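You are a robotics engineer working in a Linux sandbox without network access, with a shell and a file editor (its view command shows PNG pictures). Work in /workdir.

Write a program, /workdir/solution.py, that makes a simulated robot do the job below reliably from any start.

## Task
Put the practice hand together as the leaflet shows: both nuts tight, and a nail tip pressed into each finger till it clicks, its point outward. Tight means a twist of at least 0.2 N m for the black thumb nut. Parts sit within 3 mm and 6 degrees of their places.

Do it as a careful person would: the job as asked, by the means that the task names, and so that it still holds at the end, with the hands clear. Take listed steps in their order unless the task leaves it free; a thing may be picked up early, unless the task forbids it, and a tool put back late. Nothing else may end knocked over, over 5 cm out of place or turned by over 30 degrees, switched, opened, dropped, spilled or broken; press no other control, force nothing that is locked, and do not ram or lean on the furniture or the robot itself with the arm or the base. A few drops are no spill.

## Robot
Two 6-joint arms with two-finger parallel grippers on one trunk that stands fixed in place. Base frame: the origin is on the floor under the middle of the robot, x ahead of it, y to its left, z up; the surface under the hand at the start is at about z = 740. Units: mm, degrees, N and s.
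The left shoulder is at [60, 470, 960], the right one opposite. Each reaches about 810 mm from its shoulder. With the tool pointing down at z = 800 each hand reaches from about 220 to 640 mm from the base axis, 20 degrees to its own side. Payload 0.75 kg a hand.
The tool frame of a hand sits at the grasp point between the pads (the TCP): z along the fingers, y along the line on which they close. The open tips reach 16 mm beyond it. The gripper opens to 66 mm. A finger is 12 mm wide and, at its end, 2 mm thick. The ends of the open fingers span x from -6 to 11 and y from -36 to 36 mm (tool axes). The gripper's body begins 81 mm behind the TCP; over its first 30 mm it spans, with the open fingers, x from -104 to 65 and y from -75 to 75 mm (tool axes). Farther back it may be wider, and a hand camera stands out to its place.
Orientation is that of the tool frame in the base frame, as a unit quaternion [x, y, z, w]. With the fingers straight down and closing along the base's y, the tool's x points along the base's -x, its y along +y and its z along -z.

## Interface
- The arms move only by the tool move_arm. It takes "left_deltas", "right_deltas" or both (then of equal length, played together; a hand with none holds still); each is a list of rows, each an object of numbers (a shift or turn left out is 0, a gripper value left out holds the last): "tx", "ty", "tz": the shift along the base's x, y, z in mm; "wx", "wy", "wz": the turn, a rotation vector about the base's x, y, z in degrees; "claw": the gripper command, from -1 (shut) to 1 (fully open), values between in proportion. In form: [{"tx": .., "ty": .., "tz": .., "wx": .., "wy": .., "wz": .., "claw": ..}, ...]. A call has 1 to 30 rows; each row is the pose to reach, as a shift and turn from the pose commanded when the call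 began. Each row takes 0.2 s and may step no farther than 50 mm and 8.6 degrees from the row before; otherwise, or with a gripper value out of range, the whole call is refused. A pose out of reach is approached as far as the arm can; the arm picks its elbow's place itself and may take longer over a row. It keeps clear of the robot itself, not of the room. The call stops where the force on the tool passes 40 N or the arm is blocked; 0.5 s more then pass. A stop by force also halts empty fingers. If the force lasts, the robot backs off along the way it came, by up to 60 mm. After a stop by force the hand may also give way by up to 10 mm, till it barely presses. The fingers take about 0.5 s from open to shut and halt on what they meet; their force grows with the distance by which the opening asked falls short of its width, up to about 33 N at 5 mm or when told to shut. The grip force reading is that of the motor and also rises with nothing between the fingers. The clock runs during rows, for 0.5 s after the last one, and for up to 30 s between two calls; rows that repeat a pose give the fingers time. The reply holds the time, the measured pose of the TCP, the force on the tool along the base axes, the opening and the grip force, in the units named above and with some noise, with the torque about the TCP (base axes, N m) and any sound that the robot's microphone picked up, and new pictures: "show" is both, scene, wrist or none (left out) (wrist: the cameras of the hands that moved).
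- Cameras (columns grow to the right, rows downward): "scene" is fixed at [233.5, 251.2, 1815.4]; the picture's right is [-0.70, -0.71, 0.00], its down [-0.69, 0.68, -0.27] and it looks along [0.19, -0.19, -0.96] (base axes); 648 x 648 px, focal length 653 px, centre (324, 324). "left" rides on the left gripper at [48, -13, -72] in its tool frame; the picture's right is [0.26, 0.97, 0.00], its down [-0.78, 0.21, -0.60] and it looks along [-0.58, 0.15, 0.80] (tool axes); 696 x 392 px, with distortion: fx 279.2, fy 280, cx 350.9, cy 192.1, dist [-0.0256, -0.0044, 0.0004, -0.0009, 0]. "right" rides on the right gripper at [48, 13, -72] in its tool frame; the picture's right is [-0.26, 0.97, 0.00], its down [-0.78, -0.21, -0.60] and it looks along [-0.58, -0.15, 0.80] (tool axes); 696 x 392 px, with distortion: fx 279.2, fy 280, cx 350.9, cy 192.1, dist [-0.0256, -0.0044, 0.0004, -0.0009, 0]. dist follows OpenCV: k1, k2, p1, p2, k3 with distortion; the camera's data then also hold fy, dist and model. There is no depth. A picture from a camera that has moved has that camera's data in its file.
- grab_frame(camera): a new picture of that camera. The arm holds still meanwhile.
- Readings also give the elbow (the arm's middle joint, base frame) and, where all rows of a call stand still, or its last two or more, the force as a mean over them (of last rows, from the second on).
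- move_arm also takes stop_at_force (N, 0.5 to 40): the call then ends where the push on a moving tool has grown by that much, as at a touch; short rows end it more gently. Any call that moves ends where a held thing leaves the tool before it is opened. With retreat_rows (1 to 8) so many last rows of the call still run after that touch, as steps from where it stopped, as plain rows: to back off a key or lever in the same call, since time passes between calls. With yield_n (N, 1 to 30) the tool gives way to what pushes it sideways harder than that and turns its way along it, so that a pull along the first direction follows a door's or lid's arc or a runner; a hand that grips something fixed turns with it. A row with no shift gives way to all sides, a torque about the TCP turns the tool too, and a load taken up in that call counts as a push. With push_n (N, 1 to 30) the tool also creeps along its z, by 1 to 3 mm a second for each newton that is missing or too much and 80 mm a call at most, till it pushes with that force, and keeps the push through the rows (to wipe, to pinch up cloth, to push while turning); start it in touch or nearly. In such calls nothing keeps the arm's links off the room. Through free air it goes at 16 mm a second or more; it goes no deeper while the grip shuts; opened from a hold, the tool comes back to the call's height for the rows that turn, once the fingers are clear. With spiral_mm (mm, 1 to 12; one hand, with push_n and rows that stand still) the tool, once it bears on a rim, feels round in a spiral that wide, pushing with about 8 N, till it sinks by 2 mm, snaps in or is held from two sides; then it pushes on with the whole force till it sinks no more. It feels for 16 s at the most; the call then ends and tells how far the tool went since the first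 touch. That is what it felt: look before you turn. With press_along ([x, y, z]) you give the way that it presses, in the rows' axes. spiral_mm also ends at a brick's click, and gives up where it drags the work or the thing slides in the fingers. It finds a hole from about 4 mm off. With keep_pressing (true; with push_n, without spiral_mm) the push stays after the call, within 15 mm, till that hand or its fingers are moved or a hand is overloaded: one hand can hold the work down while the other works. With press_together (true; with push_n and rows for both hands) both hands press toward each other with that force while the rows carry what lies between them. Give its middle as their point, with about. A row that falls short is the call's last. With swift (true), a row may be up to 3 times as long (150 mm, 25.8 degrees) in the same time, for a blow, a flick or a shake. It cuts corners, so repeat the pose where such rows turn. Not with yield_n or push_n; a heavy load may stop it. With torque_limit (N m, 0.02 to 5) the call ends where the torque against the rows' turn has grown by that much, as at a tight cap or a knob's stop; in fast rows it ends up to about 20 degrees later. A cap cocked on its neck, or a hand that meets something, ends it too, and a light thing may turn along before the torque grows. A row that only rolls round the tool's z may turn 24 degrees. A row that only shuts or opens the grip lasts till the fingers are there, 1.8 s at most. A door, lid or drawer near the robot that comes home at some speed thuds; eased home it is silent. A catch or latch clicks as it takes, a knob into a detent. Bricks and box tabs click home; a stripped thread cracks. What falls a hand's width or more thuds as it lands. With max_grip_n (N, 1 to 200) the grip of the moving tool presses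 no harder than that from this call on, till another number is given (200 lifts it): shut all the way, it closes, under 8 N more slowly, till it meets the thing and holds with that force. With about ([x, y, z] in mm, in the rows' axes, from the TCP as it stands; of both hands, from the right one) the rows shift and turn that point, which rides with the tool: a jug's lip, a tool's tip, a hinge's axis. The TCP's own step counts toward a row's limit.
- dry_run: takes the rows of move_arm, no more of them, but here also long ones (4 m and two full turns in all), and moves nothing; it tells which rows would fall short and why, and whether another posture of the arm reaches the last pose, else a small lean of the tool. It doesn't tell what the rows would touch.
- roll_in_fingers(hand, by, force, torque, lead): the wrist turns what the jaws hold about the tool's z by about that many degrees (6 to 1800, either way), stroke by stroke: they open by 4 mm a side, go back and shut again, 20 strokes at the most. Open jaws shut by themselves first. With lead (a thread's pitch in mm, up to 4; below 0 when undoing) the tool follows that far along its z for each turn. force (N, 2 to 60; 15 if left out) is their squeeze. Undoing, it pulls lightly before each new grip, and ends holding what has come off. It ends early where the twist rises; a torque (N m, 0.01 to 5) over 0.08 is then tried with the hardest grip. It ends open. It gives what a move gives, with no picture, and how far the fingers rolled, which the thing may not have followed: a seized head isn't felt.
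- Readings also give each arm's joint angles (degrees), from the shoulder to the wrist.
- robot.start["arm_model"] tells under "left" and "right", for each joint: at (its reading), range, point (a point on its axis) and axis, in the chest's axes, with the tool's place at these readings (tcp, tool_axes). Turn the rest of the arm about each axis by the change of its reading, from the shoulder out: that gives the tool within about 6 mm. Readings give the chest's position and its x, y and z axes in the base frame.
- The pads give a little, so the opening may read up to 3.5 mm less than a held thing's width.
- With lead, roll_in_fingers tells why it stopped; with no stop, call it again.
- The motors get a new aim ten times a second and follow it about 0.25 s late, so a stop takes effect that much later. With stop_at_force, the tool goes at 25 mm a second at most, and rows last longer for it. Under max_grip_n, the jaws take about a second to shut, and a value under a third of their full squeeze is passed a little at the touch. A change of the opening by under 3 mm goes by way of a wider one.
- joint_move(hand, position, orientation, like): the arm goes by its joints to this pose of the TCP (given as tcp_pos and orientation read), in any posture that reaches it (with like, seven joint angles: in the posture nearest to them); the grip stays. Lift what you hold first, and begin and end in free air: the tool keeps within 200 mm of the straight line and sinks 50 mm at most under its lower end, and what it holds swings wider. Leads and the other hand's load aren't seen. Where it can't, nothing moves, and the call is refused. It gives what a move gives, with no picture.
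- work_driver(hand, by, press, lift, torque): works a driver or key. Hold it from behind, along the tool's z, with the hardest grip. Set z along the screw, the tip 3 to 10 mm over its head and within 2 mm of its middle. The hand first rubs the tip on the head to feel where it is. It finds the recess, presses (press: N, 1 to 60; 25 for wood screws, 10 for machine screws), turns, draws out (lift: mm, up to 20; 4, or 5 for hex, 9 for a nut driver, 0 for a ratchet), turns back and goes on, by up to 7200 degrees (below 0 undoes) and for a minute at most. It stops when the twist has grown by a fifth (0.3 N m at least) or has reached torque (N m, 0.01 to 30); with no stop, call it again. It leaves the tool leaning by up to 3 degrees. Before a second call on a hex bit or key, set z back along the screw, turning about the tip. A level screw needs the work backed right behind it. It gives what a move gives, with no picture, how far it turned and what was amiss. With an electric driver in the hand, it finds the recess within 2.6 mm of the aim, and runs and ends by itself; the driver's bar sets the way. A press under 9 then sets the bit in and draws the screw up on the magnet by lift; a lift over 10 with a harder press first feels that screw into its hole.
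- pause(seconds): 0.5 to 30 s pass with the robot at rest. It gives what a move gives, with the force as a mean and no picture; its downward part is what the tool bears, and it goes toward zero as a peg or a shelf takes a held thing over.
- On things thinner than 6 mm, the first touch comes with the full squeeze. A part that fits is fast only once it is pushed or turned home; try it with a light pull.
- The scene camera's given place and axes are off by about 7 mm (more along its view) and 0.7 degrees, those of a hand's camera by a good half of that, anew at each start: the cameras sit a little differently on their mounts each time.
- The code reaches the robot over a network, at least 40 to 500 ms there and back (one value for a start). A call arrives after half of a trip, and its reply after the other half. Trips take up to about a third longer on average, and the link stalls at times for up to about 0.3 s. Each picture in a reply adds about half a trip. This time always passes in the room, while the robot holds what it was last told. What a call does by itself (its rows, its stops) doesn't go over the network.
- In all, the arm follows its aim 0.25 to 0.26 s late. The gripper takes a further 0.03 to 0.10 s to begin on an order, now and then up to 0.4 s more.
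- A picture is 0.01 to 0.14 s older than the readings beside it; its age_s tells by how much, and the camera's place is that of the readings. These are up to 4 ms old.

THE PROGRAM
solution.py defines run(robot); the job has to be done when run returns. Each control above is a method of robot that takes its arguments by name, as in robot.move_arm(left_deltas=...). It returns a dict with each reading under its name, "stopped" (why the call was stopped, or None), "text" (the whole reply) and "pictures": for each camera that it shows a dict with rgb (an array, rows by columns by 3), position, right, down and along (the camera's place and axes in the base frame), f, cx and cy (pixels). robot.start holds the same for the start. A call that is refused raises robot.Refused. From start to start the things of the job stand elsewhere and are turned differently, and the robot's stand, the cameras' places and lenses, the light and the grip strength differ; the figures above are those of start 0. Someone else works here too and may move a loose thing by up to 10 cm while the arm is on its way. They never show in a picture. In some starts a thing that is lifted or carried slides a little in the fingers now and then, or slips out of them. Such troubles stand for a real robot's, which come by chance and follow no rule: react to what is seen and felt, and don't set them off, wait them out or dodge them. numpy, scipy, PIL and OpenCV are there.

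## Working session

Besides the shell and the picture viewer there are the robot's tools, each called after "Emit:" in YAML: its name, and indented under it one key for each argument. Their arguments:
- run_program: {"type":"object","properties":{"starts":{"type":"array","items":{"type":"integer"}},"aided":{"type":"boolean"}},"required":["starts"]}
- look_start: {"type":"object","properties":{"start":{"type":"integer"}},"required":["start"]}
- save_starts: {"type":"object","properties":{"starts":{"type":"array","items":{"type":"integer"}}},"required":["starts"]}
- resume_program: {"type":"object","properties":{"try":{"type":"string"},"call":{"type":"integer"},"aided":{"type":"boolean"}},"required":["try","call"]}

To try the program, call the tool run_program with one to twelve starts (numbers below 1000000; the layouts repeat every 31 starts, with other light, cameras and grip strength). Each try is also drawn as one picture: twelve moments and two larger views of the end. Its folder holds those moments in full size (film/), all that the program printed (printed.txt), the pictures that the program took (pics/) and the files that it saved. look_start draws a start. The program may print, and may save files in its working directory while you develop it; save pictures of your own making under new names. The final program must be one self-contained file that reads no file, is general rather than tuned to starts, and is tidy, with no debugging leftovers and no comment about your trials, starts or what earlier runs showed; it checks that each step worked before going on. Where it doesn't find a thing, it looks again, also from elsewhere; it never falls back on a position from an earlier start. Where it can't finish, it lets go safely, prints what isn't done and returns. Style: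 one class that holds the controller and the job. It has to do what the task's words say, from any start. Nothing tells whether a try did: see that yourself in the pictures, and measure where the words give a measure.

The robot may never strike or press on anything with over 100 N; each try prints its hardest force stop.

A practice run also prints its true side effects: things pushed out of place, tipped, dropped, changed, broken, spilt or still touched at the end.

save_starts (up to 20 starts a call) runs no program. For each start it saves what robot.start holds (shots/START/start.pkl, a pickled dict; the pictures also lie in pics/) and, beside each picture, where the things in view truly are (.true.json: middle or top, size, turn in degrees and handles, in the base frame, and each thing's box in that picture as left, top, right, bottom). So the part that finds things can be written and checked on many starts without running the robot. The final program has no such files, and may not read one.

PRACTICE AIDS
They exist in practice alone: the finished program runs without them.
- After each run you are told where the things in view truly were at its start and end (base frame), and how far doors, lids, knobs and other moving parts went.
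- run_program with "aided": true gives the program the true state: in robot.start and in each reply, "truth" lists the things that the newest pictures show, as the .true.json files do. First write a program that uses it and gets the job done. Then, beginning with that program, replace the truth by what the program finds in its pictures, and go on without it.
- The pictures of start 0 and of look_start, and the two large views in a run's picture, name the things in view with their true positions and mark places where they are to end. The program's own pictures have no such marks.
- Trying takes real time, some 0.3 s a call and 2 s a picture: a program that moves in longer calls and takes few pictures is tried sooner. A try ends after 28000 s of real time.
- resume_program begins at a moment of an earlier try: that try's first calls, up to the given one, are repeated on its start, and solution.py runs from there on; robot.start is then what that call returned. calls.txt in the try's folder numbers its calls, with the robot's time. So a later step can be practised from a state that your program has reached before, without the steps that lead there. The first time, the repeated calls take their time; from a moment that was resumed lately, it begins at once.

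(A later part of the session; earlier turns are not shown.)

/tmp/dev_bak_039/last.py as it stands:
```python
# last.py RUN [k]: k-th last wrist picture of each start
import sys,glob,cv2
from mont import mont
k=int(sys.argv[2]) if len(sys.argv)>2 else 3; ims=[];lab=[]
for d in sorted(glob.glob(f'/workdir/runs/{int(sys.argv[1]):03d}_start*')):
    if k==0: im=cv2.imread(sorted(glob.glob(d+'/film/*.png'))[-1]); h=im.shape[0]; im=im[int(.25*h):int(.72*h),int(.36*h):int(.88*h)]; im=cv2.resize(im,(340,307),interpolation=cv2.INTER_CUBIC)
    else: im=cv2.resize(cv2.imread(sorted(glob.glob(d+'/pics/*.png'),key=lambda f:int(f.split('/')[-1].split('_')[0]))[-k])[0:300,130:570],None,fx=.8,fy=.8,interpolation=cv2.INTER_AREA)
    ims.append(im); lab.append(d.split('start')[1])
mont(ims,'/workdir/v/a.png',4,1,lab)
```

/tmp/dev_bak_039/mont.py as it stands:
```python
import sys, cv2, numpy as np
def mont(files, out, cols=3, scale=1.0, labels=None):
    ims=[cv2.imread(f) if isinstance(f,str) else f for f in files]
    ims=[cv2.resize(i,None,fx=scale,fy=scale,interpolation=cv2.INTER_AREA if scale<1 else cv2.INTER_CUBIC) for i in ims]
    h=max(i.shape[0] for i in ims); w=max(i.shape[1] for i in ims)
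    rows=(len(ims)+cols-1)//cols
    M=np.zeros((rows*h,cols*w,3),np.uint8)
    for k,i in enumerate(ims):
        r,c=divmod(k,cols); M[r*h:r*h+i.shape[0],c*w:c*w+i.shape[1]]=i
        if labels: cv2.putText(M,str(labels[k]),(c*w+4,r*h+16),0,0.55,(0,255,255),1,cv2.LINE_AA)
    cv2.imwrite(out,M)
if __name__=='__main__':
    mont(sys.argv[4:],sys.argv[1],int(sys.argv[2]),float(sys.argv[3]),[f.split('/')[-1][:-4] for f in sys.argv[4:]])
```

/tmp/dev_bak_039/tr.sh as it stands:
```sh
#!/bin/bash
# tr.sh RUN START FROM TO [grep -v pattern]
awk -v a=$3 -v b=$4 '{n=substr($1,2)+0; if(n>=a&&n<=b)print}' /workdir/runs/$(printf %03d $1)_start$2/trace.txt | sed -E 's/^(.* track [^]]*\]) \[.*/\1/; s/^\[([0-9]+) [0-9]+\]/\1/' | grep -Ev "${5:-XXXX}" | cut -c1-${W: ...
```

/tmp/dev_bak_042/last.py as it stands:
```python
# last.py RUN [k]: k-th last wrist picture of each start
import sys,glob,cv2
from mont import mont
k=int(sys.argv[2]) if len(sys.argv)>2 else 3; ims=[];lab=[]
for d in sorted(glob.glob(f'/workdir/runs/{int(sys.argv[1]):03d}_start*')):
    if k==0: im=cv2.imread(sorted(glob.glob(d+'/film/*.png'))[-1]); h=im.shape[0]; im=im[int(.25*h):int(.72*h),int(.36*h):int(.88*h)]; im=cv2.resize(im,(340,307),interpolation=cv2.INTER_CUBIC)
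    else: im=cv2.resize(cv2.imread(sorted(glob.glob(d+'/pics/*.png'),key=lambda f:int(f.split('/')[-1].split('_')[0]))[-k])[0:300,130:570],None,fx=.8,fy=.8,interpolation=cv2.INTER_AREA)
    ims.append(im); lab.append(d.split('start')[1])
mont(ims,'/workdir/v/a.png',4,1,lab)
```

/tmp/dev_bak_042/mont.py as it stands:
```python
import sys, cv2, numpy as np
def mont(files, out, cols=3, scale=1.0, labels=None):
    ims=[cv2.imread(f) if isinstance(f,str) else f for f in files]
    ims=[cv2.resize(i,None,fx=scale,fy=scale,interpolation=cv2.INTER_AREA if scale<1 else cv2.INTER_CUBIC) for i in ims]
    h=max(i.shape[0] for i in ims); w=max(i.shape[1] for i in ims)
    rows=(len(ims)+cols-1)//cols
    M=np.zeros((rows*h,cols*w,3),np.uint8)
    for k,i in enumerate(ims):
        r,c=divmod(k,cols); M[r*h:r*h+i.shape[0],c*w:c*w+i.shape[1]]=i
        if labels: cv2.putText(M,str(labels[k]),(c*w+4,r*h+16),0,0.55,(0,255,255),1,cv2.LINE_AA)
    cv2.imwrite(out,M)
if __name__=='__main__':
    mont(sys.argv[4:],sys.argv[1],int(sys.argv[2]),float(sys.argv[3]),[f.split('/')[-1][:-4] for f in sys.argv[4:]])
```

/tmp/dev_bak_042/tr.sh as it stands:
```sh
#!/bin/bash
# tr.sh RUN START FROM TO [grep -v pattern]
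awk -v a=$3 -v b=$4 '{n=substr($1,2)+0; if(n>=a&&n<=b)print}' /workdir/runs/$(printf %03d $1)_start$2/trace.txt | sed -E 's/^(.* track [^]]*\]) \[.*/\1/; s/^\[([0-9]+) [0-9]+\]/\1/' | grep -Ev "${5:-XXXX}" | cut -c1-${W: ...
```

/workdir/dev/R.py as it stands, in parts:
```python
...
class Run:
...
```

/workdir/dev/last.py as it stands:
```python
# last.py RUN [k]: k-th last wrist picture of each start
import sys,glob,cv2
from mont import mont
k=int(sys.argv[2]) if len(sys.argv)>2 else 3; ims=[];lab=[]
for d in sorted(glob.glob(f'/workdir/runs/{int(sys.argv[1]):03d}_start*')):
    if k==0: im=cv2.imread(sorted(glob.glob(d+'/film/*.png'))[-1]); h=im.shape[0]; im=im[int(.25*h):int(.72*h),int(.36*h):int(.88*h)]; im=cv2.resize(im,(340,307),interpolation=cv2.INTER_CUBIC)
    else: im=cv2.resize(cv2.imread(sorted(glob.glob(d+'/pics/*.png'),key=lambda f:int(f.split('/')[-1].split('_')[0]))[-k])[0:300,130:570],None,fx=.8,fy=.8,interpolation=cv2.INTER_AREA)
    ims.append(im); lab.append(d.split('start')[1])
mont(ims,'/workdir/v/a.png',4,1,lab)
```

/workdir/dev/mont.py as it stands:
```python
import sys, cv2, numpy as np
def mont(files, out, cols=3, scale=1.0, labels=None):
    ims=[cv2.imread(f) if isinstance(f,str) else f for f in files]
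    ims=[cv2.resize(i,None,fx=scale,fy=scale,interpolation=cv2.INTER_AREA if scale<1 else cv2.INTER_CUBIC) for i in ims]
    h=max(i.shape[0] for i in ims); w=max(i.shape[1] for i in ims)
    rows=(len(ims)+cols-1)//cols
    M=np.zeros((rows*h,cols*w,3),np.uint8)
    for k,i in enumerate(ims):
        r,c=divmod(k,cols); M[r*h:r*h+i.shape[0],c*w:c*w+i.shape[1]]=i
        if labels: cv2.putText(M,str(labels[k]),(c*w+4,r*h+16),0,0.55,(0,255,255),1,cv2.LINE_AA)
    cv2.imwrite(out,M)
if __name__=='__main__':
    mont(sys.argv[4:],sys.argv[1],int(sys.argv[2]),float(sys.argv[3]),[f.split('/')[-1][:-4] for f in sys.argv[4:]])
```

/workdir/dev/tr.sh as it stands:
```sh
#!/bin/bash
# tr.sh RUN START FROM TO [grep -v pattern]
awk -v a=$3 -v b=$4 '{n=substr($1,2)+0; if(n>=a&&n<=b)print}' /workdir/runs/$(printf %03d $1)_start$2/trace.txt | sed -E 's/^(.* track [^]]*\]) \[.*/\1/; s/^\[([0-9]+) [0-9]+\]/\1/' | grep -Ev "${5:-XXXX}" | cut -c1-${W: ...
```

Emit:
run_program:
  starts: [458,465,466,467,469,470,472,473,474,475,480,489]

```text
start 458: the program ran to its end; ended at 2032 s after 1082 calls; force stops 0; side effects: none; picture: runs/043_start458/film.png
truly, at the start (base frame, mm): hand rest middle [461.0, 25.0, 784.0], turned -90.0 degrees; round riser middle [269.0, -51.0, 749.0], turned 70.0 degrees; round riser middle [302.0, 10.0, 753.0], turned 76.0 degrees; finger bolster middle [434.0, 341.0, 760.0], turned 159.0 degrees; palm shell middle [517.0, 205.0, 755.0], turned -90.0 degrees; practice thumb middle [527.0, -290.0, 755.0], turned 94.0 degrees; medium practice finger middle [600.0, -171.0, 755.0], turned -10.0 degrees; long practice finger middle [570.0, -453.0, 749.0], turned 172.0 degrees; medium practice finger middle [289.0, -331.0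, 749.0], turned -164.0 degrees; short practice finger middle [355.0, -362.0, 755.0], turned -12.0 degrees; domed hand shell middle [595.0, 379.0, 753.0], turned -94.0 degrees; black thumb nut middle [613.0, -248.0, 750.0], turned 112.0 degrees; black thumb nut middle [316.0, -249.0, 752.0], turned 68.0 degrees; red nail tip middle [408.0, -130.0, 757.0], turned -90.0 degrees; red nail tip middle [408.0, -180.0, 757.0], turned -90.0 degrees; red nail tip middle [408.0, -230.0, 757.0], turned -90.0 degrees
truly, at the end (base frame, mm): hand rest middle [399.0, 24.0, 784.0], turned 0.0 degrees; round riser middle [409.0, 117.0, 767.0], turned 100.0 degrees; finger bolster middle [410.0, -58.0, 772.0], turned 0.0 degrees; palm shell middle [409.0, 70.0, 785.0], turned -1.0 degrees; practice thumb middle [349.0, 43.0, 795.0], turned -50.0 degrees; medium practice finger middle [367.0, -25.0, 795.0], turned -12.0 degrees; long practice finger middle [394.0, -32.0, 795.0], turned -4.0 degrees; medium practice finger middle [423.0, -26.0, 795.0], turned 5.0 degrees; short practice finger middle [451.0, -19.0, 795.0], turned 18.0 degrees; domed hand shell middle [409.0, 71.0, 801.0], turned 0.0 degrees; black thumb nut middle [409.0, 51.0, 815.0], turned 149.0 degrees; black thumb nut middle [409.0, 117.0, 815.0], turned -79.0 degrees; red nail tip middle [323.0, 21.0, 797.0], turned -49.0 degrees; red nail tip middle [359.0, -64.0, 797.0], turned -12.0 degrees; red nail tip middle [391.0, -77.0, 796.0], turned -2.0 degrees; red nail tip middle [426.0, -66.0, 796.0], turned 5.0 degrees
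Setback at 185 s: the palm does not lie as it was put down
Setback at 472 s: the bolster has shifted in the jaws
Setback at 593 s: the thumb is not where it was
The rear nut has been twisted with 0.42 N m.
The front nut has been twisted with 0.46 N m.
Setback at 1301 s: the nail slipped out of the jaws
Setback at 1368 s: the nail slipped out of the jaws
Setback at 1510 s: the nail is not where it was
Setback at 1735 s: the nail is not properly in the jaws
Setback at 1769 s: the nail is not properly in the jaws
Setback at 1804 s: the nail is not properly in the jaws
The practice hand is put together.
wall 2969 cpu 186

start 465: the program ran to its end; ended at 1433 s after 824 calls; force stops 0; side effects: none; picture: runs/043_start465/film.png
truly, at the start (base frame, mm): hand rest middle [461.0, 25.0, 784.0], turned -90.0 degrees; round riser middle [294.0, 133.0, 749.0], turned -126.0 degrees; round riser middle [286.0, -86.0, 749.0], turned 83.0 degrees; finger bolster middle [320.0, 371.0, 760.0], turned 64.0 degrees; palm shell middle [517.0, 205.0, 755.0], turned -90.0 degrees; practice thumb middle [553.0, -327.0, 755.0], turned -65.0 degrees; medium practice finger middle [578.0, -139.0, 755.0], turned 74.0 degrees; long practice finger middle [333.0, -429.0, 749.0], turned 116.0 degrees; medium practice finger middle [498.0, -90.0, 755.0], turned 93.0 degrees; short practice finger middle [583.0, -422.0, 749.0], turned -153.0 degrees; domed hand shell middle [547.0, 370.0, 753.0], turned -133.0 degrees; black thumb nut middle [616.0, -236.0, 747.0], turned 127.0 degrees; black thumb nut middle [561.0, -264.0, 752.0], turned 22.0 degrees; red nail tip middle [408.0, -130.0, 757.0], turned -90.0 degrees; red nail tip middle [408.0, -180.0,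 757.0], turned -90.0 degrees; red nail tip middle [408.0, -230.0, 757.0], turned -90.0 degrees
truly, at the end (base frame, mm): hand rest middle [381.0, 57.0, 784.0], turned 0.0 degrees; finger bolster middle [390.0, -26.0, 772.0], turned 179.0 degrees; palm shell middle [392.0, 102.0, 785.0], turned -1.0 degrees; practice thumb middle [331.0, 75.0, 795.0], turned -50.0 degrees; medium practice finger middle [404.0, 6.0, 795.0], turned 3.0 degrees; long practice finger middle [376.0, 0.0, 795.0], turned -5.0 degrees; medium practice finger middle [349.0, 8.0, 795.0], turned -15.0 degrees; short practice finger middle [433.0, 13.0, 795.0], turned 16.0 degrees; domed hand shell middle [392.0, 103.0, 801.0], turned 0.0 degrees; black thumb nut middle [392.0, 83.0, 815.0], turned 167.0 degrees; black thumb nut middle [392.0, 149.0, 815.0], turned -84.0 degrees; red nail tip middle [406.0, -34.0, 797.0], turned 3.0 degrees; red nail tip middle [372.0, -45.0, 796.0], turned -6.0 degrees; red nail tip middle [441.0, -18.0, 796.0], turned 17.0 degrees; red nail tip middle [339.0, -31.0, 796.0], turned -16.0 degrees; red nail tip middle [305.0, 53.0, 796.0], turned -51.0 degrees
The rear nut has been twisted with 0.46 N m.
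The front nut has been twisted with 0.43 N m.
The practice hand is put together.
wall 2300 cpu 100

start 466: the program ran to its end; ended at 1388 s after 776 calls; force stops 0; side effects: none; picture: runs/043_start466/film.png
truly, at the start (base frame, mm): hand rest middle [461.0, 25.0, 784.0], turned -90.0 degrees; round riser middle [283.0, 150.0, 749.0], turned -149.0 degrees; round riser middle [283.0, 284.0, 749.0], turned 110.0 degrees; finger bolster middle [421.0, 246.0, 760.0], turned 96.0 degrees; palm shell middle [538.0, 247.0, 755.0], turned 91.0 degrees; practice thumb middle [491.0, -247.0, 755.0], turned 73.0 degrees; medium practice finger middle [555.0, -111.0, 755.0], turned 60.0 degrees; long practice finger middle [556.0, -359.0, 755.0], turned -16.0 degrees; medium practice finger middle [621.0, -231.0, 749.0], turned -8.0 degrees; short practice finger middle [513.0, -184.0, 755.0], turned 63.0 degrees; domed hand shell middle [504.0, 420.0, 752.0], turned -134.0 degrees; black thumb nut middle [483.0, -99.0, 752.0], turned -98.0 degrees; black thumb nut middle [284.0, -126.0, 746.0], turned -131.0 degrees; red nail tip middle [408.0, -130.0, 757.0], turned -90.0 degrees; red nail tip middle [408.0, -180.0, 757.0], turned -90.0 degrees; red nail tip middle [408.0, -230.0, 757.0], turned -90.0 degrees
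truly, at the end (base frame, mm): hand rest middle [376.0, 35.0, 784.0], turned -31.0 degrees; finger bolster middle [342.0, -40.0, 772.0], turned 149.0 degrees; palm shell middle [407.0, 70.0, 785.0], turned -32.0 degrees; practice thumb middle [342.0, 77.0, 795.0], turned -80.0 degrees; medium practice finger middle [370.0, -20.0, 795.0], turned -26.0 degrees; long practice finger middle [343.0, -11.0, 795.0], turned -34.0 degrees; medium practice finger middle [323.0, 10.0, 795.0], turned -44.0 degrees; short practice finger middle [397.0, -28.0, 795.0], turned -13.0 degrees; domed hand shell middle [408.0, 71.0, 801.0], turned -30.0 degrees; black thumb nut middle [398.0, 53.0, 815.0], turned 117.0 degrees; black thumb nut middle [432.0, 110.0, 815.0], turned -150.0 degrees; red nail tip middle [352.0, -56.0, 796.0], turned -26.0 degrees; red nail tip middle [390.0, -60.0, 796.0], turned -13.0 degrees; red nail tip middle [317.0, -49.0, 796.0], turned -35.0 degrees; red nail tip middle [295.0, -19.0, 796.0], turned -43.0 degrees; red nail tip middle [309.0, 70.0, 796.0], turned -81.0 degrees
Setback at 284 s: the riser is not where it was
Setback at 914 s: stopped in row 15 (left hand): the held thing left the tool; the commanded pose is now the measured one
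The rear nut has been twisted with 0.37 N m.
The front nut has been twisted with 0.46 N m.
The practice hand is put together.
wall 2401 cpu 102

start 467: the program ran to its end; ended at 1338 s after 738 calls; force stops 0; side effects: none; picture: runs/043_start467/film.png
truly, at the start (base frame, mm): hand rest middle [461.0, 25.0, 784.0], turned -90.0 degrees; round riser middle [457.0, -156.0, 755.0], turned 101.0 degrees; round riser middle [377.0, 230.0, 755.0], turned 44.0 degrees; finger bolster middle [395.0, 349.0, 760.0], turned -79.0 degrees; palm shell middle [548.0, 201.0, 755.0], turned -90.0 degrees; practice thumb middle [288.0, -73.0, 753.0], turned 132.0 degrees; medium practice finger middle [535.0, -389.0, 753.0], turned -131.0 degrees; long practice finger middle [436.0, -451.0, 749.0], turned -157.0 degrees; medium practice finger middle [503.0, -266.0, 755.0], turned 45.0 degrees; short practice finger middle [324.0, -368.0, 755.0], turned -179.0 degrees; domed hand shell middle [563.0, 386.0, 753.0], turned 34.0 degrees; black thumb nut middle [536.0, -97.0, 752.0], turned 139.0 degrees; black thumb nut middle [337.0, -243.0, 752.0], turned -166.0 degrees; red nail tip middle [408.0, -130.0, 757.0], turned -90.0 degrees; red nail tip middle [408.0, -180.0, 757.0], turned -90.0 degrees; red nail tip middle [408.0, -230.0, 757.0], turned -90.0 degrees
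truly, at the end (base frame, mm): hand rest middle [376.0, 56.0, 784.0], turned -22.0 degrees; finger bolster middle [354.0, -24.0, 772.0], turned -22.0 degrees; palm shell middle [402.0, 95.0, 785.0], turned -23.0 degrees; practice thumb middle [336.0, 91.0, 795.0], turned -71.0 degrees; medium practice finger middle [379.0, 0.0, 795.0], turned -16.0 degrees; long practice finger middle [350.0, 5.0, 795.0], turned -26.0 degrees; medium practice finger middle [327.0, 22.0, 795.0], turned -35.0 degrees; short practice finger middle [406.0, -3.0, 795.0], turned -5.0 degrees; domed hand shell middle [401.0, 95.0, 801.0], turned -22.0 degrees; black thumb nut middle [395.0, 77.0, 815.0], turned 51.0 degrees; black thumb nut middle [420.0, 138.0, 815.0], turned 13.0 degrees; red nail tip middle [403.0, -37.0, 796.0], turned -3.0 degrees; red nail tip middle [368.0, -38.0, 796.0], turned -16.0 degrees; red nail tip middle [330.0, -36.0, 796.0], turned -26.0 degrees; red nail tip middle [304.0, 80.0, 797.0], turned -70.0 degrees; red nail tip middle [305.0, -10.0, 796.0], turned -34.0 degrees
The rear nut has been twisted with 0.47 N m.
The front nut has been twisted with 0.53 N m.
The practice hand is put together.
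wall 2321 cpu 97

start 469: the program ran to its end; ended at 1574 s after 833 calls; force stops 0; side effects: none; picture: runs/043_start469/film.png
truly, at the start (base frame, mm): hand rest middle [477.0, 42.0, 784.0], turned -93.0 degrees; round riser middle [444.0, 218.0, 755.0], turned -102.0 degrees; round riser middle [270.0, 117.0, 749.0], turned -67.0 degrees; finger bolster middle [370.0, 362.0, 760.0], turned -125.0 degrees; palm shell middle [542.0, 220.0, 755.0], turned -93.0 degrees; practice thumb middle [324.0, -151.0, 755.0], turned -2.0 degrees; medium practice finger middle [552.0, -113.0, 755.0], turned -71.0 degrees; long practice finger middle [454.0, -361.0, 753.0], turned 98.0 degrees; medium practice finger middle [339.0, -249.0, 755.0], turned 50.0 degrees; short practice finger middle [323.0, -379.0, 749.0], turned -104.0 degrees; domed hand shell middle [489.0, 404.0, 753.0], turned 178.0 degrees; black thumb nut middle [593.0, -326.0, 752.0], turned 57.0 degrees; black thumb nut middle [490.0, -269.0, 752.0], turned 4.0 degrees; red nail tip middle [418.0, -110.0, 757.0], turned -93.0 degrees; red nail tip middle [415.0, -160.0, 757.0], turned -93.0 degrees; red nail tip middle [413.0, -210.0, 757.0], turned -93.0 degrees
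truly, at the end (base frame, mm): hand rest middle [386.0, 72.0, 784.0], turned -6.0 degrees; finger bolster middle [388.0, -11.0, 772.0], turned -6.0 degrees; palm shell middle [400.0, 116.0, 785.0], turned -7.0 degrees; practice thumb middle [338.0, 96.0, 795.0], turned -57.0 degrees; medium practice finger middle [404.0, 20.0, 795.0], turned -1.0 degrees; long practice finger middle [375.0, 17.0, 795.0], turned -11.0 degrees; medium practice finger middle [349.0, 27.0, 795.0], turned -20.0 degrees; short practice finger middle [432.0, 24.0, 795.0], turned 11.0 degrees; domed hand shell middle [400.0, 116.0, 801.0], turned -6.0 degrees; black thumb nut middle [399.0, 98.0, 815.0], turned -39.0 degrees; black thumb nut middle [406.0, 164.0, 815.0], turned 146.0 degrees; red nail tip middle [367.0, -28.0, 796.0], turned -12.0 degrees; red nail tip middle [403.0, -20.0, 796.0], turned -2.0 degrees; red nail tip middle [438.0, -9.0, 797.0], turned 11.0 degrees; red nail tip middle [335.0, -11.0, 796.0], turned -20.0 degrees; red nail tip middle [309.0, 77.0, 797.0], turned -57.0 degrees
Setback at 381 s: the rear riser has shifted in the jaws
The rear nut has been twisted with 0.46 N m.
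The front nut has been twisted with 0.58 N m.
The practice hand is put together.
wall 2540 cpu 106

start 470: the program ran to its end; ended at 1427 s after 802 calls; force stops 0; side effects: none; picture: runs/043_start470/film.png
truly, at the start (base frame, mm): hand rest middle [504.0, -40.0, 784.0], turned 86.0 degrees; round riser middle [339.0, 80.0, 755.0], turned 15.0 degrees; round riser middle [279.0, 233.0, 749.0], turned -94.0 degrees; finger bolster middle [332.0, 266.0, 760.0], turned 92.0 degrees; palm shell middle [517.0, 155.0, 755.0], turned -90.0 degrees; practice thumb middle [509.0, -501.0, 749.0], turned 71.0 degrees; medium practice finger middle [560.0, -180.0, 755.0], turned 84.0 degrees; long practice finger middle [564.0, -406.0, 755.0], turned 103.0 degrees; medium practice finger middle [518.0, -288.0, 755.0], turned 172.0 degrees; short practice finger middle [294.0, -166.0, 753.0], turned 147.0 degrees; domed hand shell middle [511.0, 337.0, 753.0], turned 12.0 degrees; black thumb nut middle [614.0, -255.0, 750.0], turned 65.0 degrees; black thumb nut middle [325.0, -263.0, 752.0], turned 161.0 degrees; red nail tip middle [408.0, -180.0, 757.0], turned -90.0 degrees; red nail tip middle [408.0, -230.0, 757.0], turned -90.0 degrees; red nail tip middle [408.0, -280.0, 757.0], turned -90.0 degrees
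truly, at the end (base frame, mm): hand rest middle [371.0, 0.0, 784.0], turned 28.0 degrees; finger bolster middle [417.0, -67.0, 772.0], turned -152.0 degrees; palm shell middle [358.0, 45.0, 785.0], turned 27.0 degrees; practice thumb middle [318.0, -7.0, 795.0], turned -22.0 degrees; medium practice finger middle [364.0, -59.0, 795.0], turned 13.0 degrees; long practice finger middle [391.0, -52.0, 795.0], turned 22.0 degrees; medium practice finger middle [415.0, -33.0, 795.0], turned 34.0 degrees; short practice finger middle [437.0, -13.0, 795.0], turned 48.0 degrees; domed hand shell middle [358.0, 45.0, 801.0], turned 28.0 degrees; black thumb nut middle [367.0, 29.0, 815.0], turned 101.0 degrees; black thumb nut middle [336.0, 87.0, 815.0], turned -54.0 degrees; red nail tip middle [438.0, -65.0, 797.0], turned 34.0 degrees; red nail tip middle [461.0, -35.0, 796.0], turned 48.0 degrees; red nail tip middle [408.0, -94.0, 796.0], turned 22.0 degrees; red nail tip middle [305.0, -39.0, 796.0], turned -23.0 degrees; red nail tip middle [373.0, -97.0, 796.0], turned 14.0 degrees
The rear nut has been twisted with 0.45 N m.
The front nut has been twisted with 0.54 N m.
The practice hand is put together.
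wall 2347 cpu 97

start 472: the program ran to its end; ended at 1461 s after 736 calls; force stops 0; side effects: none; picture: runs/043_start472/film.png
truly, at the start (base frame, mm): hand rest middle [424.0, 37.0, 784.0], turned 83.0 degrees; round riser middle [370.0, 244.0, 755.0], turned 20.0 degrees; round riser middle [430.0, 304.0, 755.0], turned 171.0 degrees; finger bolster middle [344.0, 377.0, 760.0], turned -10.0 degrees; palm shell middle [566.0, 214.0, 755.0], turned 84.0 degrees; practice thumb middle [419.0, -467.0, 749.0], turned 128.0 degrees; medium practice finger middle [576.0, -444.0, 749.0], turned 148.0 degrees; long practice finger middle [324.0, -244.0, 755.0], turned -121.0 degrees; medium practice finger middle [334.0, -326.0, 755.0], turned -116.0 degrees; short practice finger middle [593.0, -128.0, 755.0], turned -156.0 degrees; domed hand shell middle [561.0, 384.0, 753.0], turned -98.0 degrees; black thumb nut middle [571.0, -282.0, 752.0], turned -151.0 degrees; black thumb nut middle [644.0, -214.0, 746.0], turned -45.0 degrees; red nail tip middle [408.0, -130.0, 757.0], turned -90.0 degrees; red nail tip middle [408.0, -180.0, 757.0], turned -90.0 degrees; red nail tip middle [408.0, -230.0, 757.0], turned -90.0 degrees
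truly, at the end (base frame, mm): hand rest middle [367.0, 25.0, 784.0], turned 4.0 degrees; finger bolster middle [383.0, -56.0, 772.0], turned -176.0 degrees; palm shell middle [374.0, 72.0, 785.0], turned 4.0 degrees; practice thumb middle [316.0, 41.0, 795.0], turned -47.0 degrees; medium practice finger middle [395.0, -23.0, 795.0], turned 8.0 degrees; long practice finger middle [366.0, -31.0, 795.0], turned -2.0 degrees; medium practice finger middle [339.0, -26.0, 795.0], turned -10.0 degrees; short practice finger middle [422.0, -12.0, 795.0], turned 20.0 degrees; domed hand shell middle [374.0, 72.0, 801.0], turned 4.0 degrees; black thumb nut middle [371.0, 118.0, 815.0], turned -39.0 degrees; black thumb nut middle [376.0, 52.0, 815.0], turned -42.0 degrees; red nail tip middle [434.0, -44.0, 796.0], turned 20.0 degrees; red nail tip middle [365.0, -77.0, 796.0], turned -3.0 degrees; red nail tip middle [332.0, -65.0, 796.0], turned -13.0 degrees; red nail tip middle [291.0, 17.0, 796.0], turned -47.0 degrees; red nail tip middle [400.0, -62.0, 796.0], turned 7.0 degrees
The rear nut has been twisted with 0.43 N m.
The front nut has been twisted with 0.53 N m.
Setback at 1190 s: the nail is not properly in the jaws
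The practice hand is put together.
wall 2311 cpu 97

start 473: the program ran to its end; ended at 1451 s after 712 calls; force stops 0; side effects: none; picture: runs/043_start473/film.png
truly, at the start (base frame, mm): hand rest middle [482.0, 73.0, 784.0], turned 77.0 degrees; round riser middle [496.0, 405.0, 755.0], turned -86.0 degrees; round riser middle [272.0, 286.0, 749.0], turned -88.0 degrees; finger bolster middle [326.0, 390.0, 759.0], turned 43.0 degrees; palm shell middle [538.0, 243.0, 755.0], turned -92.0 degrees; practice thumb middle [330.0, -424.0, 749.0], turned 19.0 degrees; medium practice finger middle [602.0, -214.0, 755.0], turned -15.0 degrees; long practice finger middle [556.0, -323.0, 755.0], turned 81.0 degrees; medium practice finger middle [464.0, -225.0, 755.0], turned -172.0 degrees; short practice finger middle [520.0, -144.0, 755.0], turned -92.0 degrees; domed hand shell middle [602.0, 396.0, 753.0], turned -10.0 degrees; black thumb nut middle [276.0, -229.0, 746.0], turned 96.0 degrees; black thumb nut middle [356.0, -188.0, 752.0], turned -100.0 degrees; red nail tip middle [415.0, -87.0, 757.0], turned -92.0 degrees; red nail tip middle [413.0, -137.0, 757.0], turned -92.0 degrees; red nail tip middle [411.0, -187.0, 757.0], turned -92.0 degrees
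truly, at the end (base frame, mm): hand rest middle [369.0, 72.0, 784.0], turned -5.0 degrees; finger bolster middle [372.0, -10.0, 772.0], turned 175.0 degrees; palm shell middle [383.0, 117.0, 785.0], turned -5.0 degrees; practice thumb middle [321.0, 95.0, 795.0], turned -55.0 degrees; medium practice finger middle [389.0, 21.0, 795.0], turned -1.0 degrees; long practice finger middle [359.0, 17.0, 795.0], turned -11.0 degrees; medium practice finger middle [332.0, 26.0, 795.0], turned -21.0 degrees; short practice finger middle [418.0, 26.0, 795.0], turned 12.0 degrees; domed hand shell middle [384.0, 116.0, 801.0], turned -5.0 degrees; black thumb nut middle [382.0, 98.0, 815.0], turned -177.0 degrees; black thumb nut middle [388.0, 163.0, 815.0], turned 69.0 degrees; red nail tip middle [388.0, -19.0, 796.0], turned -3.0 degrees; red nail tip middle [425.0, -7.0, 796.0], turned 12.0 degrees; red nail tip middle [350.0, -28.0, 796.0], turned -12.0 degrees; red nail tip middle [319.0, -11.0, 797.0], turned -21.0 degrees; red nail tip middle [293.0, 76.0, 797.0], turned -56.0 degrees
The rear nut has been twisted with 0.55 N m.
The front nut has been twisted with 0.45 N m.
The practice hand is put together.
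wall 2283 cpu 92

start 474: the program ran to its end; ended at 1410 s after 832 calls; force stops 1, the hardest at 40 N; side effects: none; picture: runs/043_start474/film.png
truly, at the start (base frame, mm): hand rest middle [461.0, 25.0, 784.0], turned -90.0 degrees; round riser middle [296.0, 178.0, 752.0], turned -112.0 degrees; round riser middle [284.0, 31.0, 749.0], turned 111.0 degrees; finger bolster middle [404.0, 393.0, 760.0], turned 119.0 degrees; palm shell middle [562.0, 192.0, 755.0], turned -72.0 degrees; practice thumb middle [562.0, -115.0, 755.0], turned -108.0 degrees; medium practice finger middle [331.0, -148.0, 755.0], turned 114.0 degrees; long practice finger middle [455.0, -413.0, 749.0], turned -84.0 degrees; medium practice finger middle [321.0, -364.0, 755.0], turned 42.0 degrees; short practice finger middle [616.0, -243.0, 749.0], turned -179.0 degrees; domed hand shell middle [568.0, 397.0, 753.0], turned -62.0 degrees; black thumb nut middle [530.0, -170.0, 752.0], turned 27.0 degrees; black thumb nut middle [341.0, -208.0, 752.0], turned 69.0 degrees; red nail tip middle [408.0, -130.0, 757.0], turned -90.0 degrees; red nail tip middle [408.0, -180.0, 757.0], turned -90.0 degrees; red nail tip middle [408.0, -230.0, 757.0], turned -90.0 degrees
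truly, at the end (base frame, mm): hand rest middle [414.0, 24.0, 784.0], turned -11.0 degrees; finger bolster middle [408.0, -58.0, 772.0], turned -11.0 degrees; palm shell middle [433.0, 67.0, 785.0], turned -12.0 degrees; practice thumb middle [369.0, 52.0, 795.0], turned -60.0 degrees; medium practice finger middle [428.0, -30.0, 795.0], turned -5.0 degrees; long practice finger middle [397.0, -30.0, 795.0], turned -16.0 degrees; medium practice finger middle [372.0, -18.0, 795.0], turned -26.0 degrees; short practice finger middle [455.0, -28.0, 795.0], turned 6.0 degrees; domed hand shell middle [433.0, 68.0, 801.0], turned -11.0 degrees; black thumb nut middle [429.0, 48.0, 815.0], turned -26.0 degrees; black thumb nut middle [442.0, 113.0, 815.0], turned -64.0 degrees; red nail tip middle [459.0, -62.0, 796.0], turned 6.0 degrees; red nail tip middle [354.0, -53.0, 797.0], turned -28.0 degrees; red nail tip middle [384.0, -74.0, 797.0], turned -18.0 degrees; red nail tip middle [424.0, -70.0, 796.0], turned -5.0 degrees; red nail tip middle [339.0, 35.0, 797.0], turned -61.0 degrees
Setback at 308 s: stopped in row 13 (left hand): the force on the tool passed its limit at 40 N (the readings are from after the stop); the commanded pose is now the measured one
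The rear nut has been twisted with 0.45 N m.
The front nut has been twisted with 0.44 N m.
The practice hand is put together.
wall 2360 cpu 105

start 475: the program ran to its end; ended at 1690 s after 971 calls; force stops 0; side effects: none; picture: runs/043_start475/film.png
truly, at the start (base frame, mm): hand rest middle [507.0, 0.0, 784.0], turned -87.0 degrees; round riser middle [284.0, 195.0, 749.0], turned 45.0 degrees; round riser middle [272.0, 8.0, 749.0], turned 87.0 degrees; finger bolster middle [329.0, 392.0, 760.0], turned 81.0 degrees; palm shell middle [498.0, 219.0, 755.0], turned -116.0 degrees; practice thumb middle [472.0, -355.0, 755.0], turned -137.0 degrees; medium practice finger middle [522.0, -130.0, 755.0], turned -90.0 degrees; long practice finger middle [311.0, -369.0, 755.0], turned 175.0 degrees; medium practice finger middle [612.0, -290.0, 755.0], turned -81.0 degrees; short practice finger middle [603.0, -383.0, 749.0], turned -78.0 degrees; domed hand shell middle [474.0, 381.0, 753.0], turned 180.0 degrees; black thumb nut middle [303.0, -84.0, 750.0], turned -58.0 degrees; black thumb nut middle [462.0, -256.0, 752.0], turned -7.0 degrees; red nail tip middle [408.0, -130.0, 757.0], turned -90.0 degrees; red nail tip middle [408.0, -180.0, 757.0], turned -90.0 degrees; red nail tip middle [408.0, -230.0, 757.0], turned -90.0 degrees
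truly, at the end (base frame, mm): hand rest middle [379.0, 49.0, 784.0], turned -20.0 degrees; finger bolster middle [361.0, -32.0, 772.0], turned -20.0 degrees; palm shell middle [404.0, 88.0, 785.0], turned -21.0 degrees; practice thumb middle [338.0, 83.0, 795.0], turned -71.0 degrees; medium practice finger middle [331.0, 15.0, 795.0], turned -35.0 degrees; long practice finger middle [355.0, -3.0, 795.0], turned -24.0 degrees; medium practice finger middle [383.0, -7.0, 795.0], turned -14.0 degrees; short practice finger middle [411.0, -10.0, 795.0], turned -4.0 degrees; domed hand shell middle [404.0, 89.0, 801.0], turned -20.0 degrees; black thumb nut middle [420.0, 132.0, 815.0], turned -146.0 degrees; black thumb nut middle [397.0, 70.0, 815.0], turned -164.0 degrees; red nail tip middle [408.0, -43.0, 796.0], turned -5.0 degrees; red nail tip middle [306.0, 72.0, 797.0], turned -71.0 degrees; red nail tip middle [374.0, -46.0, 796.0], turned -15.0 degrees; red nail tip middle [308.0, -18.0, 797.0], turned -35.0 degrees; red nail tip middle [336.0, -45.0, 796.0], turned -25.0 degrees
Setback at 515 s: the medium finger slipped out of the jaws
Setback at 588 s: the long finger slipped out of the jaws
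Setback at 630 s: the long finger slipped out of the jaws
Setback at 692 s: the long finger does not lie as it was put down
Setback at 843 s: the short finger slipped out of the jaws
The rear nut has been twisted with 0.44 N m.
The front nut has been twisted with 0.51 N m.
Setback at 1303 s: the nail of the thumb has shifted in the jaws
Setback at 1352 s: the nail of the thumb has shifted in the jaws
The practice hand is put together.
wall 2566 cpu 159

start 480: the program ran to its end; ended at 1847 s after 949 calls; force stops 0; side effects: none; picture: runs/043_start480/film.png
truly, at the start (base frame, mm): hand rest middle [511.0, -25.0, 784.0], turned -90.0 degrees; round riser middle [317.0, 10.0, 749.0], turned -146.0 degrees; round riser middle [438.0, 170.0, 755.0], turned -60.0 degrees; finger bolster middle [367.0, 305.0, 760.0], turned 139.0 degrees; palm shell middle [567.0, 155.0, 755.0], turned -90.0 degrees; practice thumb middle [481.0, -488.0, 749.0], turned -23.0 degrees; medium practice finger middle [633.0, -495.0, 749.0], turned -6.0 degrees; long practice finger middle [351.0, -432.0, 750.0], turned 44.0 degrees; medium practice finger middle [332.0, -89.0, 749.0], turned -22.0 degrees; short practice finger middle [371.0, -182.0, 755.0], turned -108.0 degrees; domed hand shell middle [584.0, 330.0, 753.0], turned -22.0 degrees; black thumb nut middle [652.0, -152.0, 752.0], turned -30.0 degrees; black thumb nut middle [547.0, -494.0, 746.0], turned 48.0 degrees; red nail tip middle [458.0, -180.0, 757.0], turned -90.0 degrees; red nail tip middle [458.0, -230.0, 757.0], turned -90.0 degrees; red nail tip middle [458.0, -280.0, 757.0], turned -90.0 degrees
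truly, at the end (base frame, mm): hand rest middle [430.0, 19.0, 784.0], turned -14.0 degrees; finger bolster middle [420.0, -63.0, 772.0], turned -15.0 degrees; palm shell middle [451.0, 62.0, 785.0], turned -15.0 degrees; practice thumb middle [386.0, 51.0, 795.0], turned -64.0 degrees; medium practice finger middle [441.0, -35.0, 795.0], turned -7.0 degrees; long practice finger middle [411.0, -33.0, 795.0], turned -18.0 degrees; medium practice finger middle [385.0, -19.0, 795.0], turned -29.0 degrees; short practice finger middle [468.0, -35.0, 795.0], turned 2.0 degrees; domed hand shell middle [451.0, 61.0, 801.0], turned -14.0 degrees; black thumb nut middle [463.0, 106.0, 815.0], turned 88.0 degrees; black thumb nut middle [446.0, 42.0, 815.0], turned -68.0 degrees; red nail tip middle [366.0, -54.0, 796.0], turned -29.0 degrees; red nail tip middle [397.0, -77.0, 797.0], turned -20.0 degrees; red nail tip middle [437.0, -74.0, 797.0], turned -5.0 degrees; red nail tip middle [355.0, 36.0, 797.0], turned -63.0 degrees; red nail tip middle [469.0, -68.0, 798.0], turned 2.0 degrees
Setback at 755 s: the long finger slipped out of the jaws
Setback at 815 s: the long finger does not lie as it was put down
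The rear nut has been twisted with 0.51 N m.
The front nut has been twisted with 0.58 N m.
Setback at 1475 s: the nail slipped out of the jaws
Setback at 1657 s: the nail slipped out of the jaws
The practice hand is put together.
wall 2617 cpu 166

start 489: the program ran to its end; ended at 1467 s after 793 calls; force stops 0; side effects: none; picture: runs/043_start489/film.png
truly, at the start (base frame, mm): hand rest middle [461.0, 25.0, 784.0], turned -90.0 degrees; round riser middle [269.0, -51.0, 749.0], turned 70.0 degrees; round riser middle [302.0, 10.0, 753.0], turned 76.0 degrees; finger bolster middle [434.0, 341.0, 760.0], turned 160.0 degrees; palm shell middle [517.0, 205.0, 755.0], turned -90.0 degrees; practice thumb middle [527.0, -290.0, 755.0], turned 94.0 degrees; medium practice finger middle [600.0, -171.0, 755.0], turned -10.0 degrees; long practice finger middle [570.0, -453.0, 749.0], turned 172.0 degrees; medium practice finger middle [289.0, -331.0, 749.0], turned -164.0 degrees; short practice finger middle [355.0, -362.0, 755.0], turned -12.0 degrees; domed hand shell middle [595.0, 379.0, 753.0], turned -94.0 degrees; black thumb nut middle [613.0, -248.0, 750.0], turned 112.0 degrees; black thumb nut middle [316.0, -249.0, 752.0], turned 68.0 degrees; red nail tip middle [408.0, -130.0, 757.0], turned -90.0 degrees; red nail tip middle [408.0, -180.0, 757.0], turned -90.0 degrees; red nail tip middle [408.0, -230.0, 757.0], turned -90.0 degrees
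truly, at the end (base frame, mm): hand rest middle [426.0, 20.0, 784.0], turned -7.0 degrees; finger bolster middle [425.0, -63.0, 772.0], turned -7.0 degrees; palm shell middle [441.0, 64.0, 785.0], turned -9.0 degrees; practice thumb middle [379.0, 45.0, 795.0], turned -57.0 degrees; medium practice finger middle [442.0, -33.0, 795.0], turned -3.0 degrees; long practice finger middle [413.0, -35.0, 795.0], turned -12.0 degrees; medium practice finger middle [387.0, -24.0, 795.0], turned -21.0 degrees; short practice finger middle [471.0, -29.0, 795.0], turned 9.0 degrees; domed hand shell middle [442.0, 65.0, 801.0], turned -8.0 degrees; black thumb nut middle [440.0, 46.0, 815.0], turned 73.0 degrees; black thumb nut middle [448.0, 111.0, 815.0], turned -91.0 degrees; red nail tip middle [373.0, -61.0, 796.0], turned -21.0 degrees; red nail tip middle [440.0, -73.0, 796.0], turned -3.0 degrees; red nail tip middle [403.0, -80.0, 796.0], turned -13.0 degrees; red nail tip middle [476.0, -62.0, 797.0], turned 10.0 degrees; red nail tip middle [351.0, 26.0, 797.0], turned -57.0 degrees
The rear nut has been twisted with 0.43 N m.
The front nut has been twisted with 0.47 N m.
The practice hand is put together.
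wall 2457 cpu 94
```

```bash
cd /workdir/dev; for s in 458 465 466 467 469 470 472 473 474 475 480 489; do echo -n "$s:$(grep -c 'heard: snap' ../runs/043_start$s/trace.txt) "; done; echo; python3 last.py 43 3; grep -B8 -A6 "passed its limit" ../runs/043_start474/trace.txt | sed -E 's/^(.* track [^]]*\]) \[.*/\1/' | cut -c1-170 | head -30
```

```text
458:5 465:5 466:5 467:5 469:5 470:5 472:5 473:5 474:5 475:5 480:5 489:5 
[136 296] track riser 0.92 164 [0.15 0.06 0.17 0.57 -0.22 -0.3]
[136 296] crept [-0.04 0.07 0.37]
[136 296] track rest 0.98 107 [-0.13 -0.44 -0.08 -0.02 -0. -0.09]
[140 300] approach [1.3 0.5 -8.4] [-1. 0.4 -2.3] [-2.2 0.2 -2.] [-1.2 0.3 0.9] [0.3 0.5 0.3]
[141 301] enter [0.74 -1.08 63.46] [-3.6 1.5 1.]
[142 302] press 3 [0.74 -1.08 63.46] -> [-2.02 1.74 58.24] [-1.9 0.5 1.6] 25.2
[144 304] track riser 0.96 155 [1.39 -1.31 0.29 -1.96 -1.82 -0.17]
[144 304] in [0.33 -1.09 56.22] [-1.81 -1.62 -0.06] [-6.1 5.4 0.8] 25.0
[145 308] TROUBLE stopped in row 13 (left hand): the force on the tool passed its limit at 40 N (the readings are from after the stop); the commanded pose is now the meas
[148 314] track riser 0.93 157 [0.78 3.18 3.47 3.94 -0.92 -0.36]
[154 322] track riser 0.95 185 [0.56 -0.28 0.11 0.08 0.02 0.04]
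[154 322] MOVE rear riser 0.0 left [0. 0. 8.] [0. 0. -30.] [441.7 105.2 757.7 -12.1 0.] 
[156 327] track riser 0.97 170 [0.12 -0.03 0. -0.06 -0.14 0.22]
[160 332] approach [2.2 1.5 -8.2] [0.8 0.6 -1.9] [-0.1 -0.1 -0.2] [0.2 0. -0.3]
[161 333] closed 26.5 33.1 [-0.89 -0.32 -0.15 0.06 0.17 -0.1]
```

View /workdir/v/a.png

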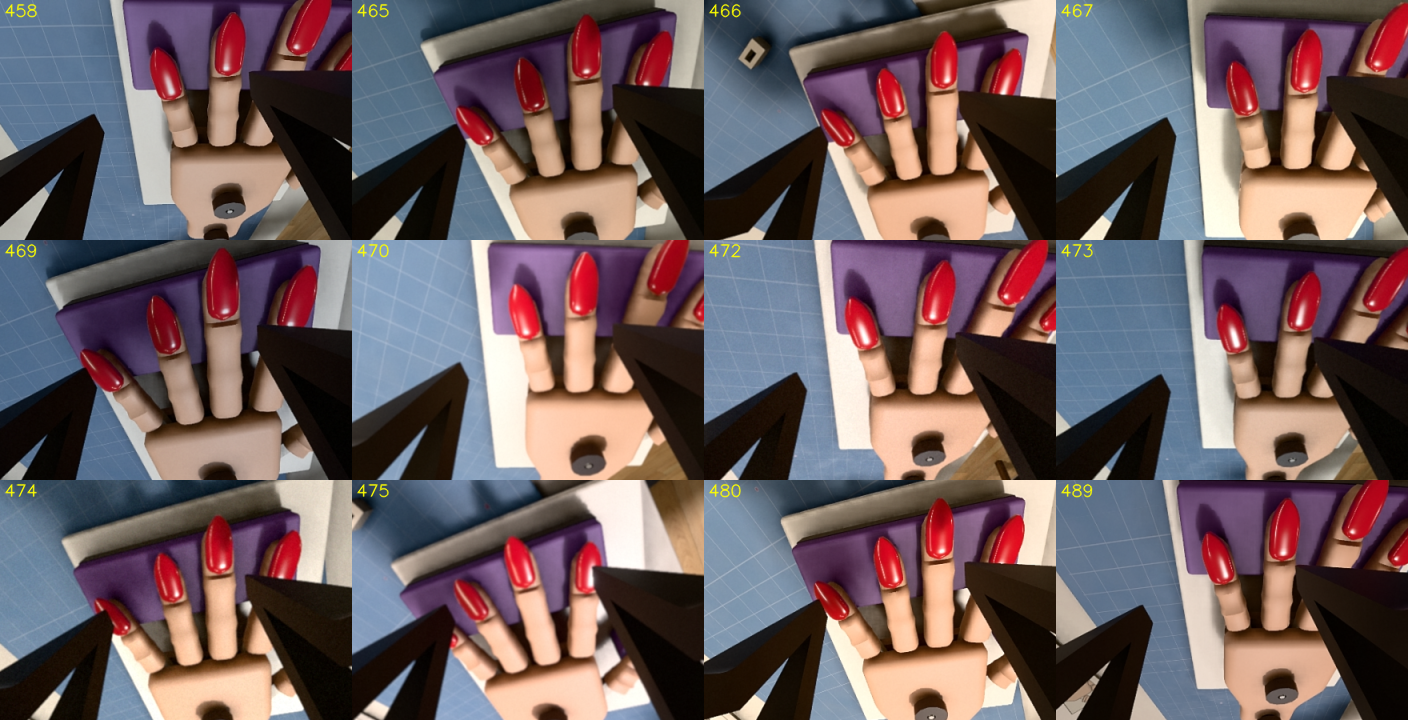

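```bash
cd /workdir/dev; python3 - <<'EOF'
from R import *
r=Run(43,474)
for i in range(141,149):
    l=r.log[i]; p=l['reply']; print(i+1,l['control'],{k:v for k,v in l['kw'].items() if 'deltas' in k},p['left_tcp_pos'],p['left_force'],p['left_gripper_width'])
EOF
n=$(grep -m1 "nail is not where" ../runs/043_start458/trace.txt | sed -E 's/^\[([0-9]+).*/\1/'); bash tr.sh 43 458 $((n-3)) $((n+190)) 'crept|miss|enter|approach' | cut -c1-140 | head -70
```

```text
142 move_arm {'left_deltas': [{'tx': -4.32561, 'ty': 4.57749, 'tz': -6.92519, 'wx': 1.21187, 'wy': 0.92682, 'wz': -0.01878}, 3]} [444.1, 107.1, 840.1] [-1.9, 0.5, 1.6] 25.2
143 move_arm {'left_deltas': [{'tx': 4.99773, 'ty': -5.55391, 'tz': 1.09106, 'wx': -1.10696, 'wy': -0.96689, 'wz': 0.44592}, 3]} [444.9, 105.6, 837.8] [-6.6, 5.3, 1.5] 25.0
144 move_arm {'left_deltas': [{'tx': 0.0, 'ty': 0.0, 'tz': 0.0, 'wx': 0.0, 'wy': 0.0, 'wz': 0.0}, 1]} [445.0, 105.6, 837.8] [-6.1, 5.4, 0.8] 25.0
145 move_arm {'left_deltas': [{'tx': 0.09463, 'ty': 0.33643, 'tz': -57.1897, 'wx': 2.05735, 'wy': 1.7623, 'wz': -0.12467}, 15]} [446.7, 104.5, 816.8] [5.2, -4.5, -2.5] 25.0
146 joint_move {} [446.9, 104.7, 817.2] [-2.4, 1.3, -0.4] 25.0
147 move_arm {'left_deltas': [{'tx': 3.72562, 'ty': 94.6764, 'tz': -41.95675, 'wx': 2.48268, 'wy': 1.28689, 'wz': -63.642}, 18]} [451.0, 195.2, 783.8] [0.7, -0.8, 0.7] 25.0
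148 move_arm {'left_deltas': [{'tx': 0.0, 'ty': 0.0, 'tz': 0.0, 'wx': 0.0, 'wy': 0.0, 'wz': 0.0}, 1]} [450.9, 195.3, 783.7] [0.4, 0.6, 1.9] 25.0
149 move_arm {'left_deltas': [{'tx': 9.15298, 'ty': -7.5218, 'tz': -14.64947, 'wx': -0.74708, 'wy': -0.57903, 'wz': 0.60777}, 7]} [456.5, 189.8, 766.4] [-5.8, 4.6, 1.8] 25.0
805 track nail 0.61 77 [-3.15 -5.57 0.3 2.26 0.2 -7.71]
805 MOVE nail of the ring finger 1.3 right [3.72 1.28 2.14] [75. 88. -6.] [533.7 -198.4 755.2 28.6 96.7] relay
807 track nail 0.47 85 [0.82 -0.98 -0.09 2.06 -0.02 3.61]
807 TROUBLE the nail is not where it was
815 found nail 0.91 [398.7 -215.5 751.4 -131.3 44.5] 0.98
815 MOVE nail of the ring finger 1.3 right [5. -0.72 -0.57] [-16. -16. -89.] [483.7 -198.5 752. 120.2 0.] relay
817 track nail 0.96 102 [0.77 -0.05 -0.34 -0.58 -0.32 -0.23]
822 closed 28.4 8.9 [-1.98 -2.43 -0.34 -0.29 0.37 0.33]
825 track nail 0.91 110 [0.1 -0.11 0.12 -0.71 -1.59 1.35]
836 found nail 0.9 [484.4 -197. 753.3 120.6 21.4] 0.86
836 MOVE nail of the ring finger 0.4 right [0.8 0. 0.25] [0. 0. 180.] [424.2 -54.1 796.3 -84.7 0.1] 
838 track nail 0.99 89 [0.88 0.47 -0.9 0.42 0.61 0.45]
846 closed 12.7 33.2 [0.59 -0.97 -0.29 -0.08 0.09 0.55]
849 track nail 0.95 70 [-0.09 0.05 -0.29 0.11 -0.24 -0.33]
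849 track medium finger 0.93 89 [-1.55 -0.26 -0.32 0.06 0.07 -4.75]
855 press 3 [0. -0. 0.] -> [-0.63 -0.44 5.01] [-4.5 -4.9 3.3] 12.7
856 press 7 [-0.63 -0.44 5.01] -> [-0.71 -0.33 4.52] [-1.5 -2.5 5.7] 12.7
857 press 12 [-0.71 -0.33 4.52] -> [-0.71 -0.13 2.51] [0.6 -0.3 8.3] 12.7
858 TEXT heard: snap
858 press 16 [-0.71 -0.13 2.51] -> [-0.69 -0.41 -0.39] [0.8 0.8 10.3] 12.7
858 seated [-0.69 -0.41 -0.39]
862 MOVE nail of the little finger 1.4 right [0. 0. -0.5] [120. -119. 13.] [483.6 -173.5 750.4 0.2 178.1] relay
864 track nail 1.0 82 [0.36 0.4 -0.14 0.05 0.18 -0.99]
869 closed 7.0 24.5 [-0.35 0.09 -0.52 0.14 0.05 -0.22]
873 track nail 0.95 53 [-0.13 -0.4 -0.13 -0.4 0.23 -0.69]
884 found nail 0.89 [481.4 -175.8 751.8 -1.6 175.6] 0.51
884 MOVE nail of the little finger 3.3 right [0.8 0. 2.7] [-169. -2. 51.] [358.8 -248.9 760.9 90.2 50.] relay
886 track nail 0.83 85 [0.81 0.65 -0.08 -0.98 -0.18 -0.64]
894 closed 13.2 7.9 [-1.22 -2.51 -0.43 -0.42 0.36 0.49]
897 track nail 0.95 63 [0.29 0.93 -0.19 1.2 0.51 11.91]
900 NOTE vault 45 [-0.5 1. -1.4] 10.1 [0.5 0.4 5.8] []
910 found nail 0.86 [357.8 -241.7 765.6 31.4 90.1] 0.9
910 MOVE nail of the little finger 1.1 right [6.93 0.08 0.79] [-108. -7. 141.] [483.6 -173.5 762.9 -117.4 60.1] relay
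912 track nail 0.91 76 [0.54 -0.13 -0.32 -1.23 0.15 -0.16]
917 closed 13.6 4.6 [-0.94 -0.59 -0.49 -0.19 0.13 0.16]
917 TROUBLE the nail is not properly in the jaws
925 found nail 0.92 [357.8 -241.7 766.2 -9.5 91.2] 0.9
925 MOVE nail of the little finger 1.4 right [6.93 0.41 0.98] [40. -71. -29.] [509. -298.4 763.1 73.6 61.2] relay
927 track nail 0.86 58 [0.18 0.34 -0. 0.94 0.01 0.44]
935 closed 10.9 7.4 [-0.23 -1.63 1.05 -0.28 0.34 0.37]
935 TROUBLE the nail is not properly in the jaws
943 found nail 0.88 [357.7 -241.7 766.4 0. 91.] 0.88
943 MOVE nail of the little finger 1.5 right [6.93 0.35 0.92] [-94. -42. 121.] [508.7 -198.5 763.1 -55.8 61.] relay
945 track nail 0.83 84 [0.57 0.4 -0.31 -1.06 1.66 0.57]
950 closed 11.6 5.3 [-0.45 -1.51 0.35 -0.04 0.21 -0.]
950 TROUBLE the nail is not properly in the jaws
958 found nail 0.88 [357.9 -241.6 766.2 -25.8 90.8] 0.91
958 MOVE nail of the little finger 1.3 right [0.8 0. 2.7] [92. -31. -134.] [483.7 -198.5 763. 123.2 60.8] relay
960 track nail 0.88 79 [0.7 0.21 -0.26 0.08 -0.56 -0.34]
965 closed 12.9 8.7 [-1.79 -1.01 0.13 -0.48 0.27 -0.36]
968 track nail 0.84 50 [0.47 -0.02 0.03 -0.94 1.78 0.24]
979 found nail 0.96 [492.8 -203.7 751.3 142.9 44.7] 1.0
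979 MOVE nail of the little finger 1.6 right [5. -1.15 -0.34] [-27. 27. 87.] [483.8 -248.5 752. 0.2 0.] relay
982 track nail 0.92 109 [0.79 0.1 -0.65 -1.24 -0.29 -0.89]
988 closed 28.5 5.5 [-1.12 0.47 -0.71 0.13 0.12 -0.38]
992 track nail 0.99 81 [-0.13 0.19 -0.63 -0.43 0.46 3.07]
```

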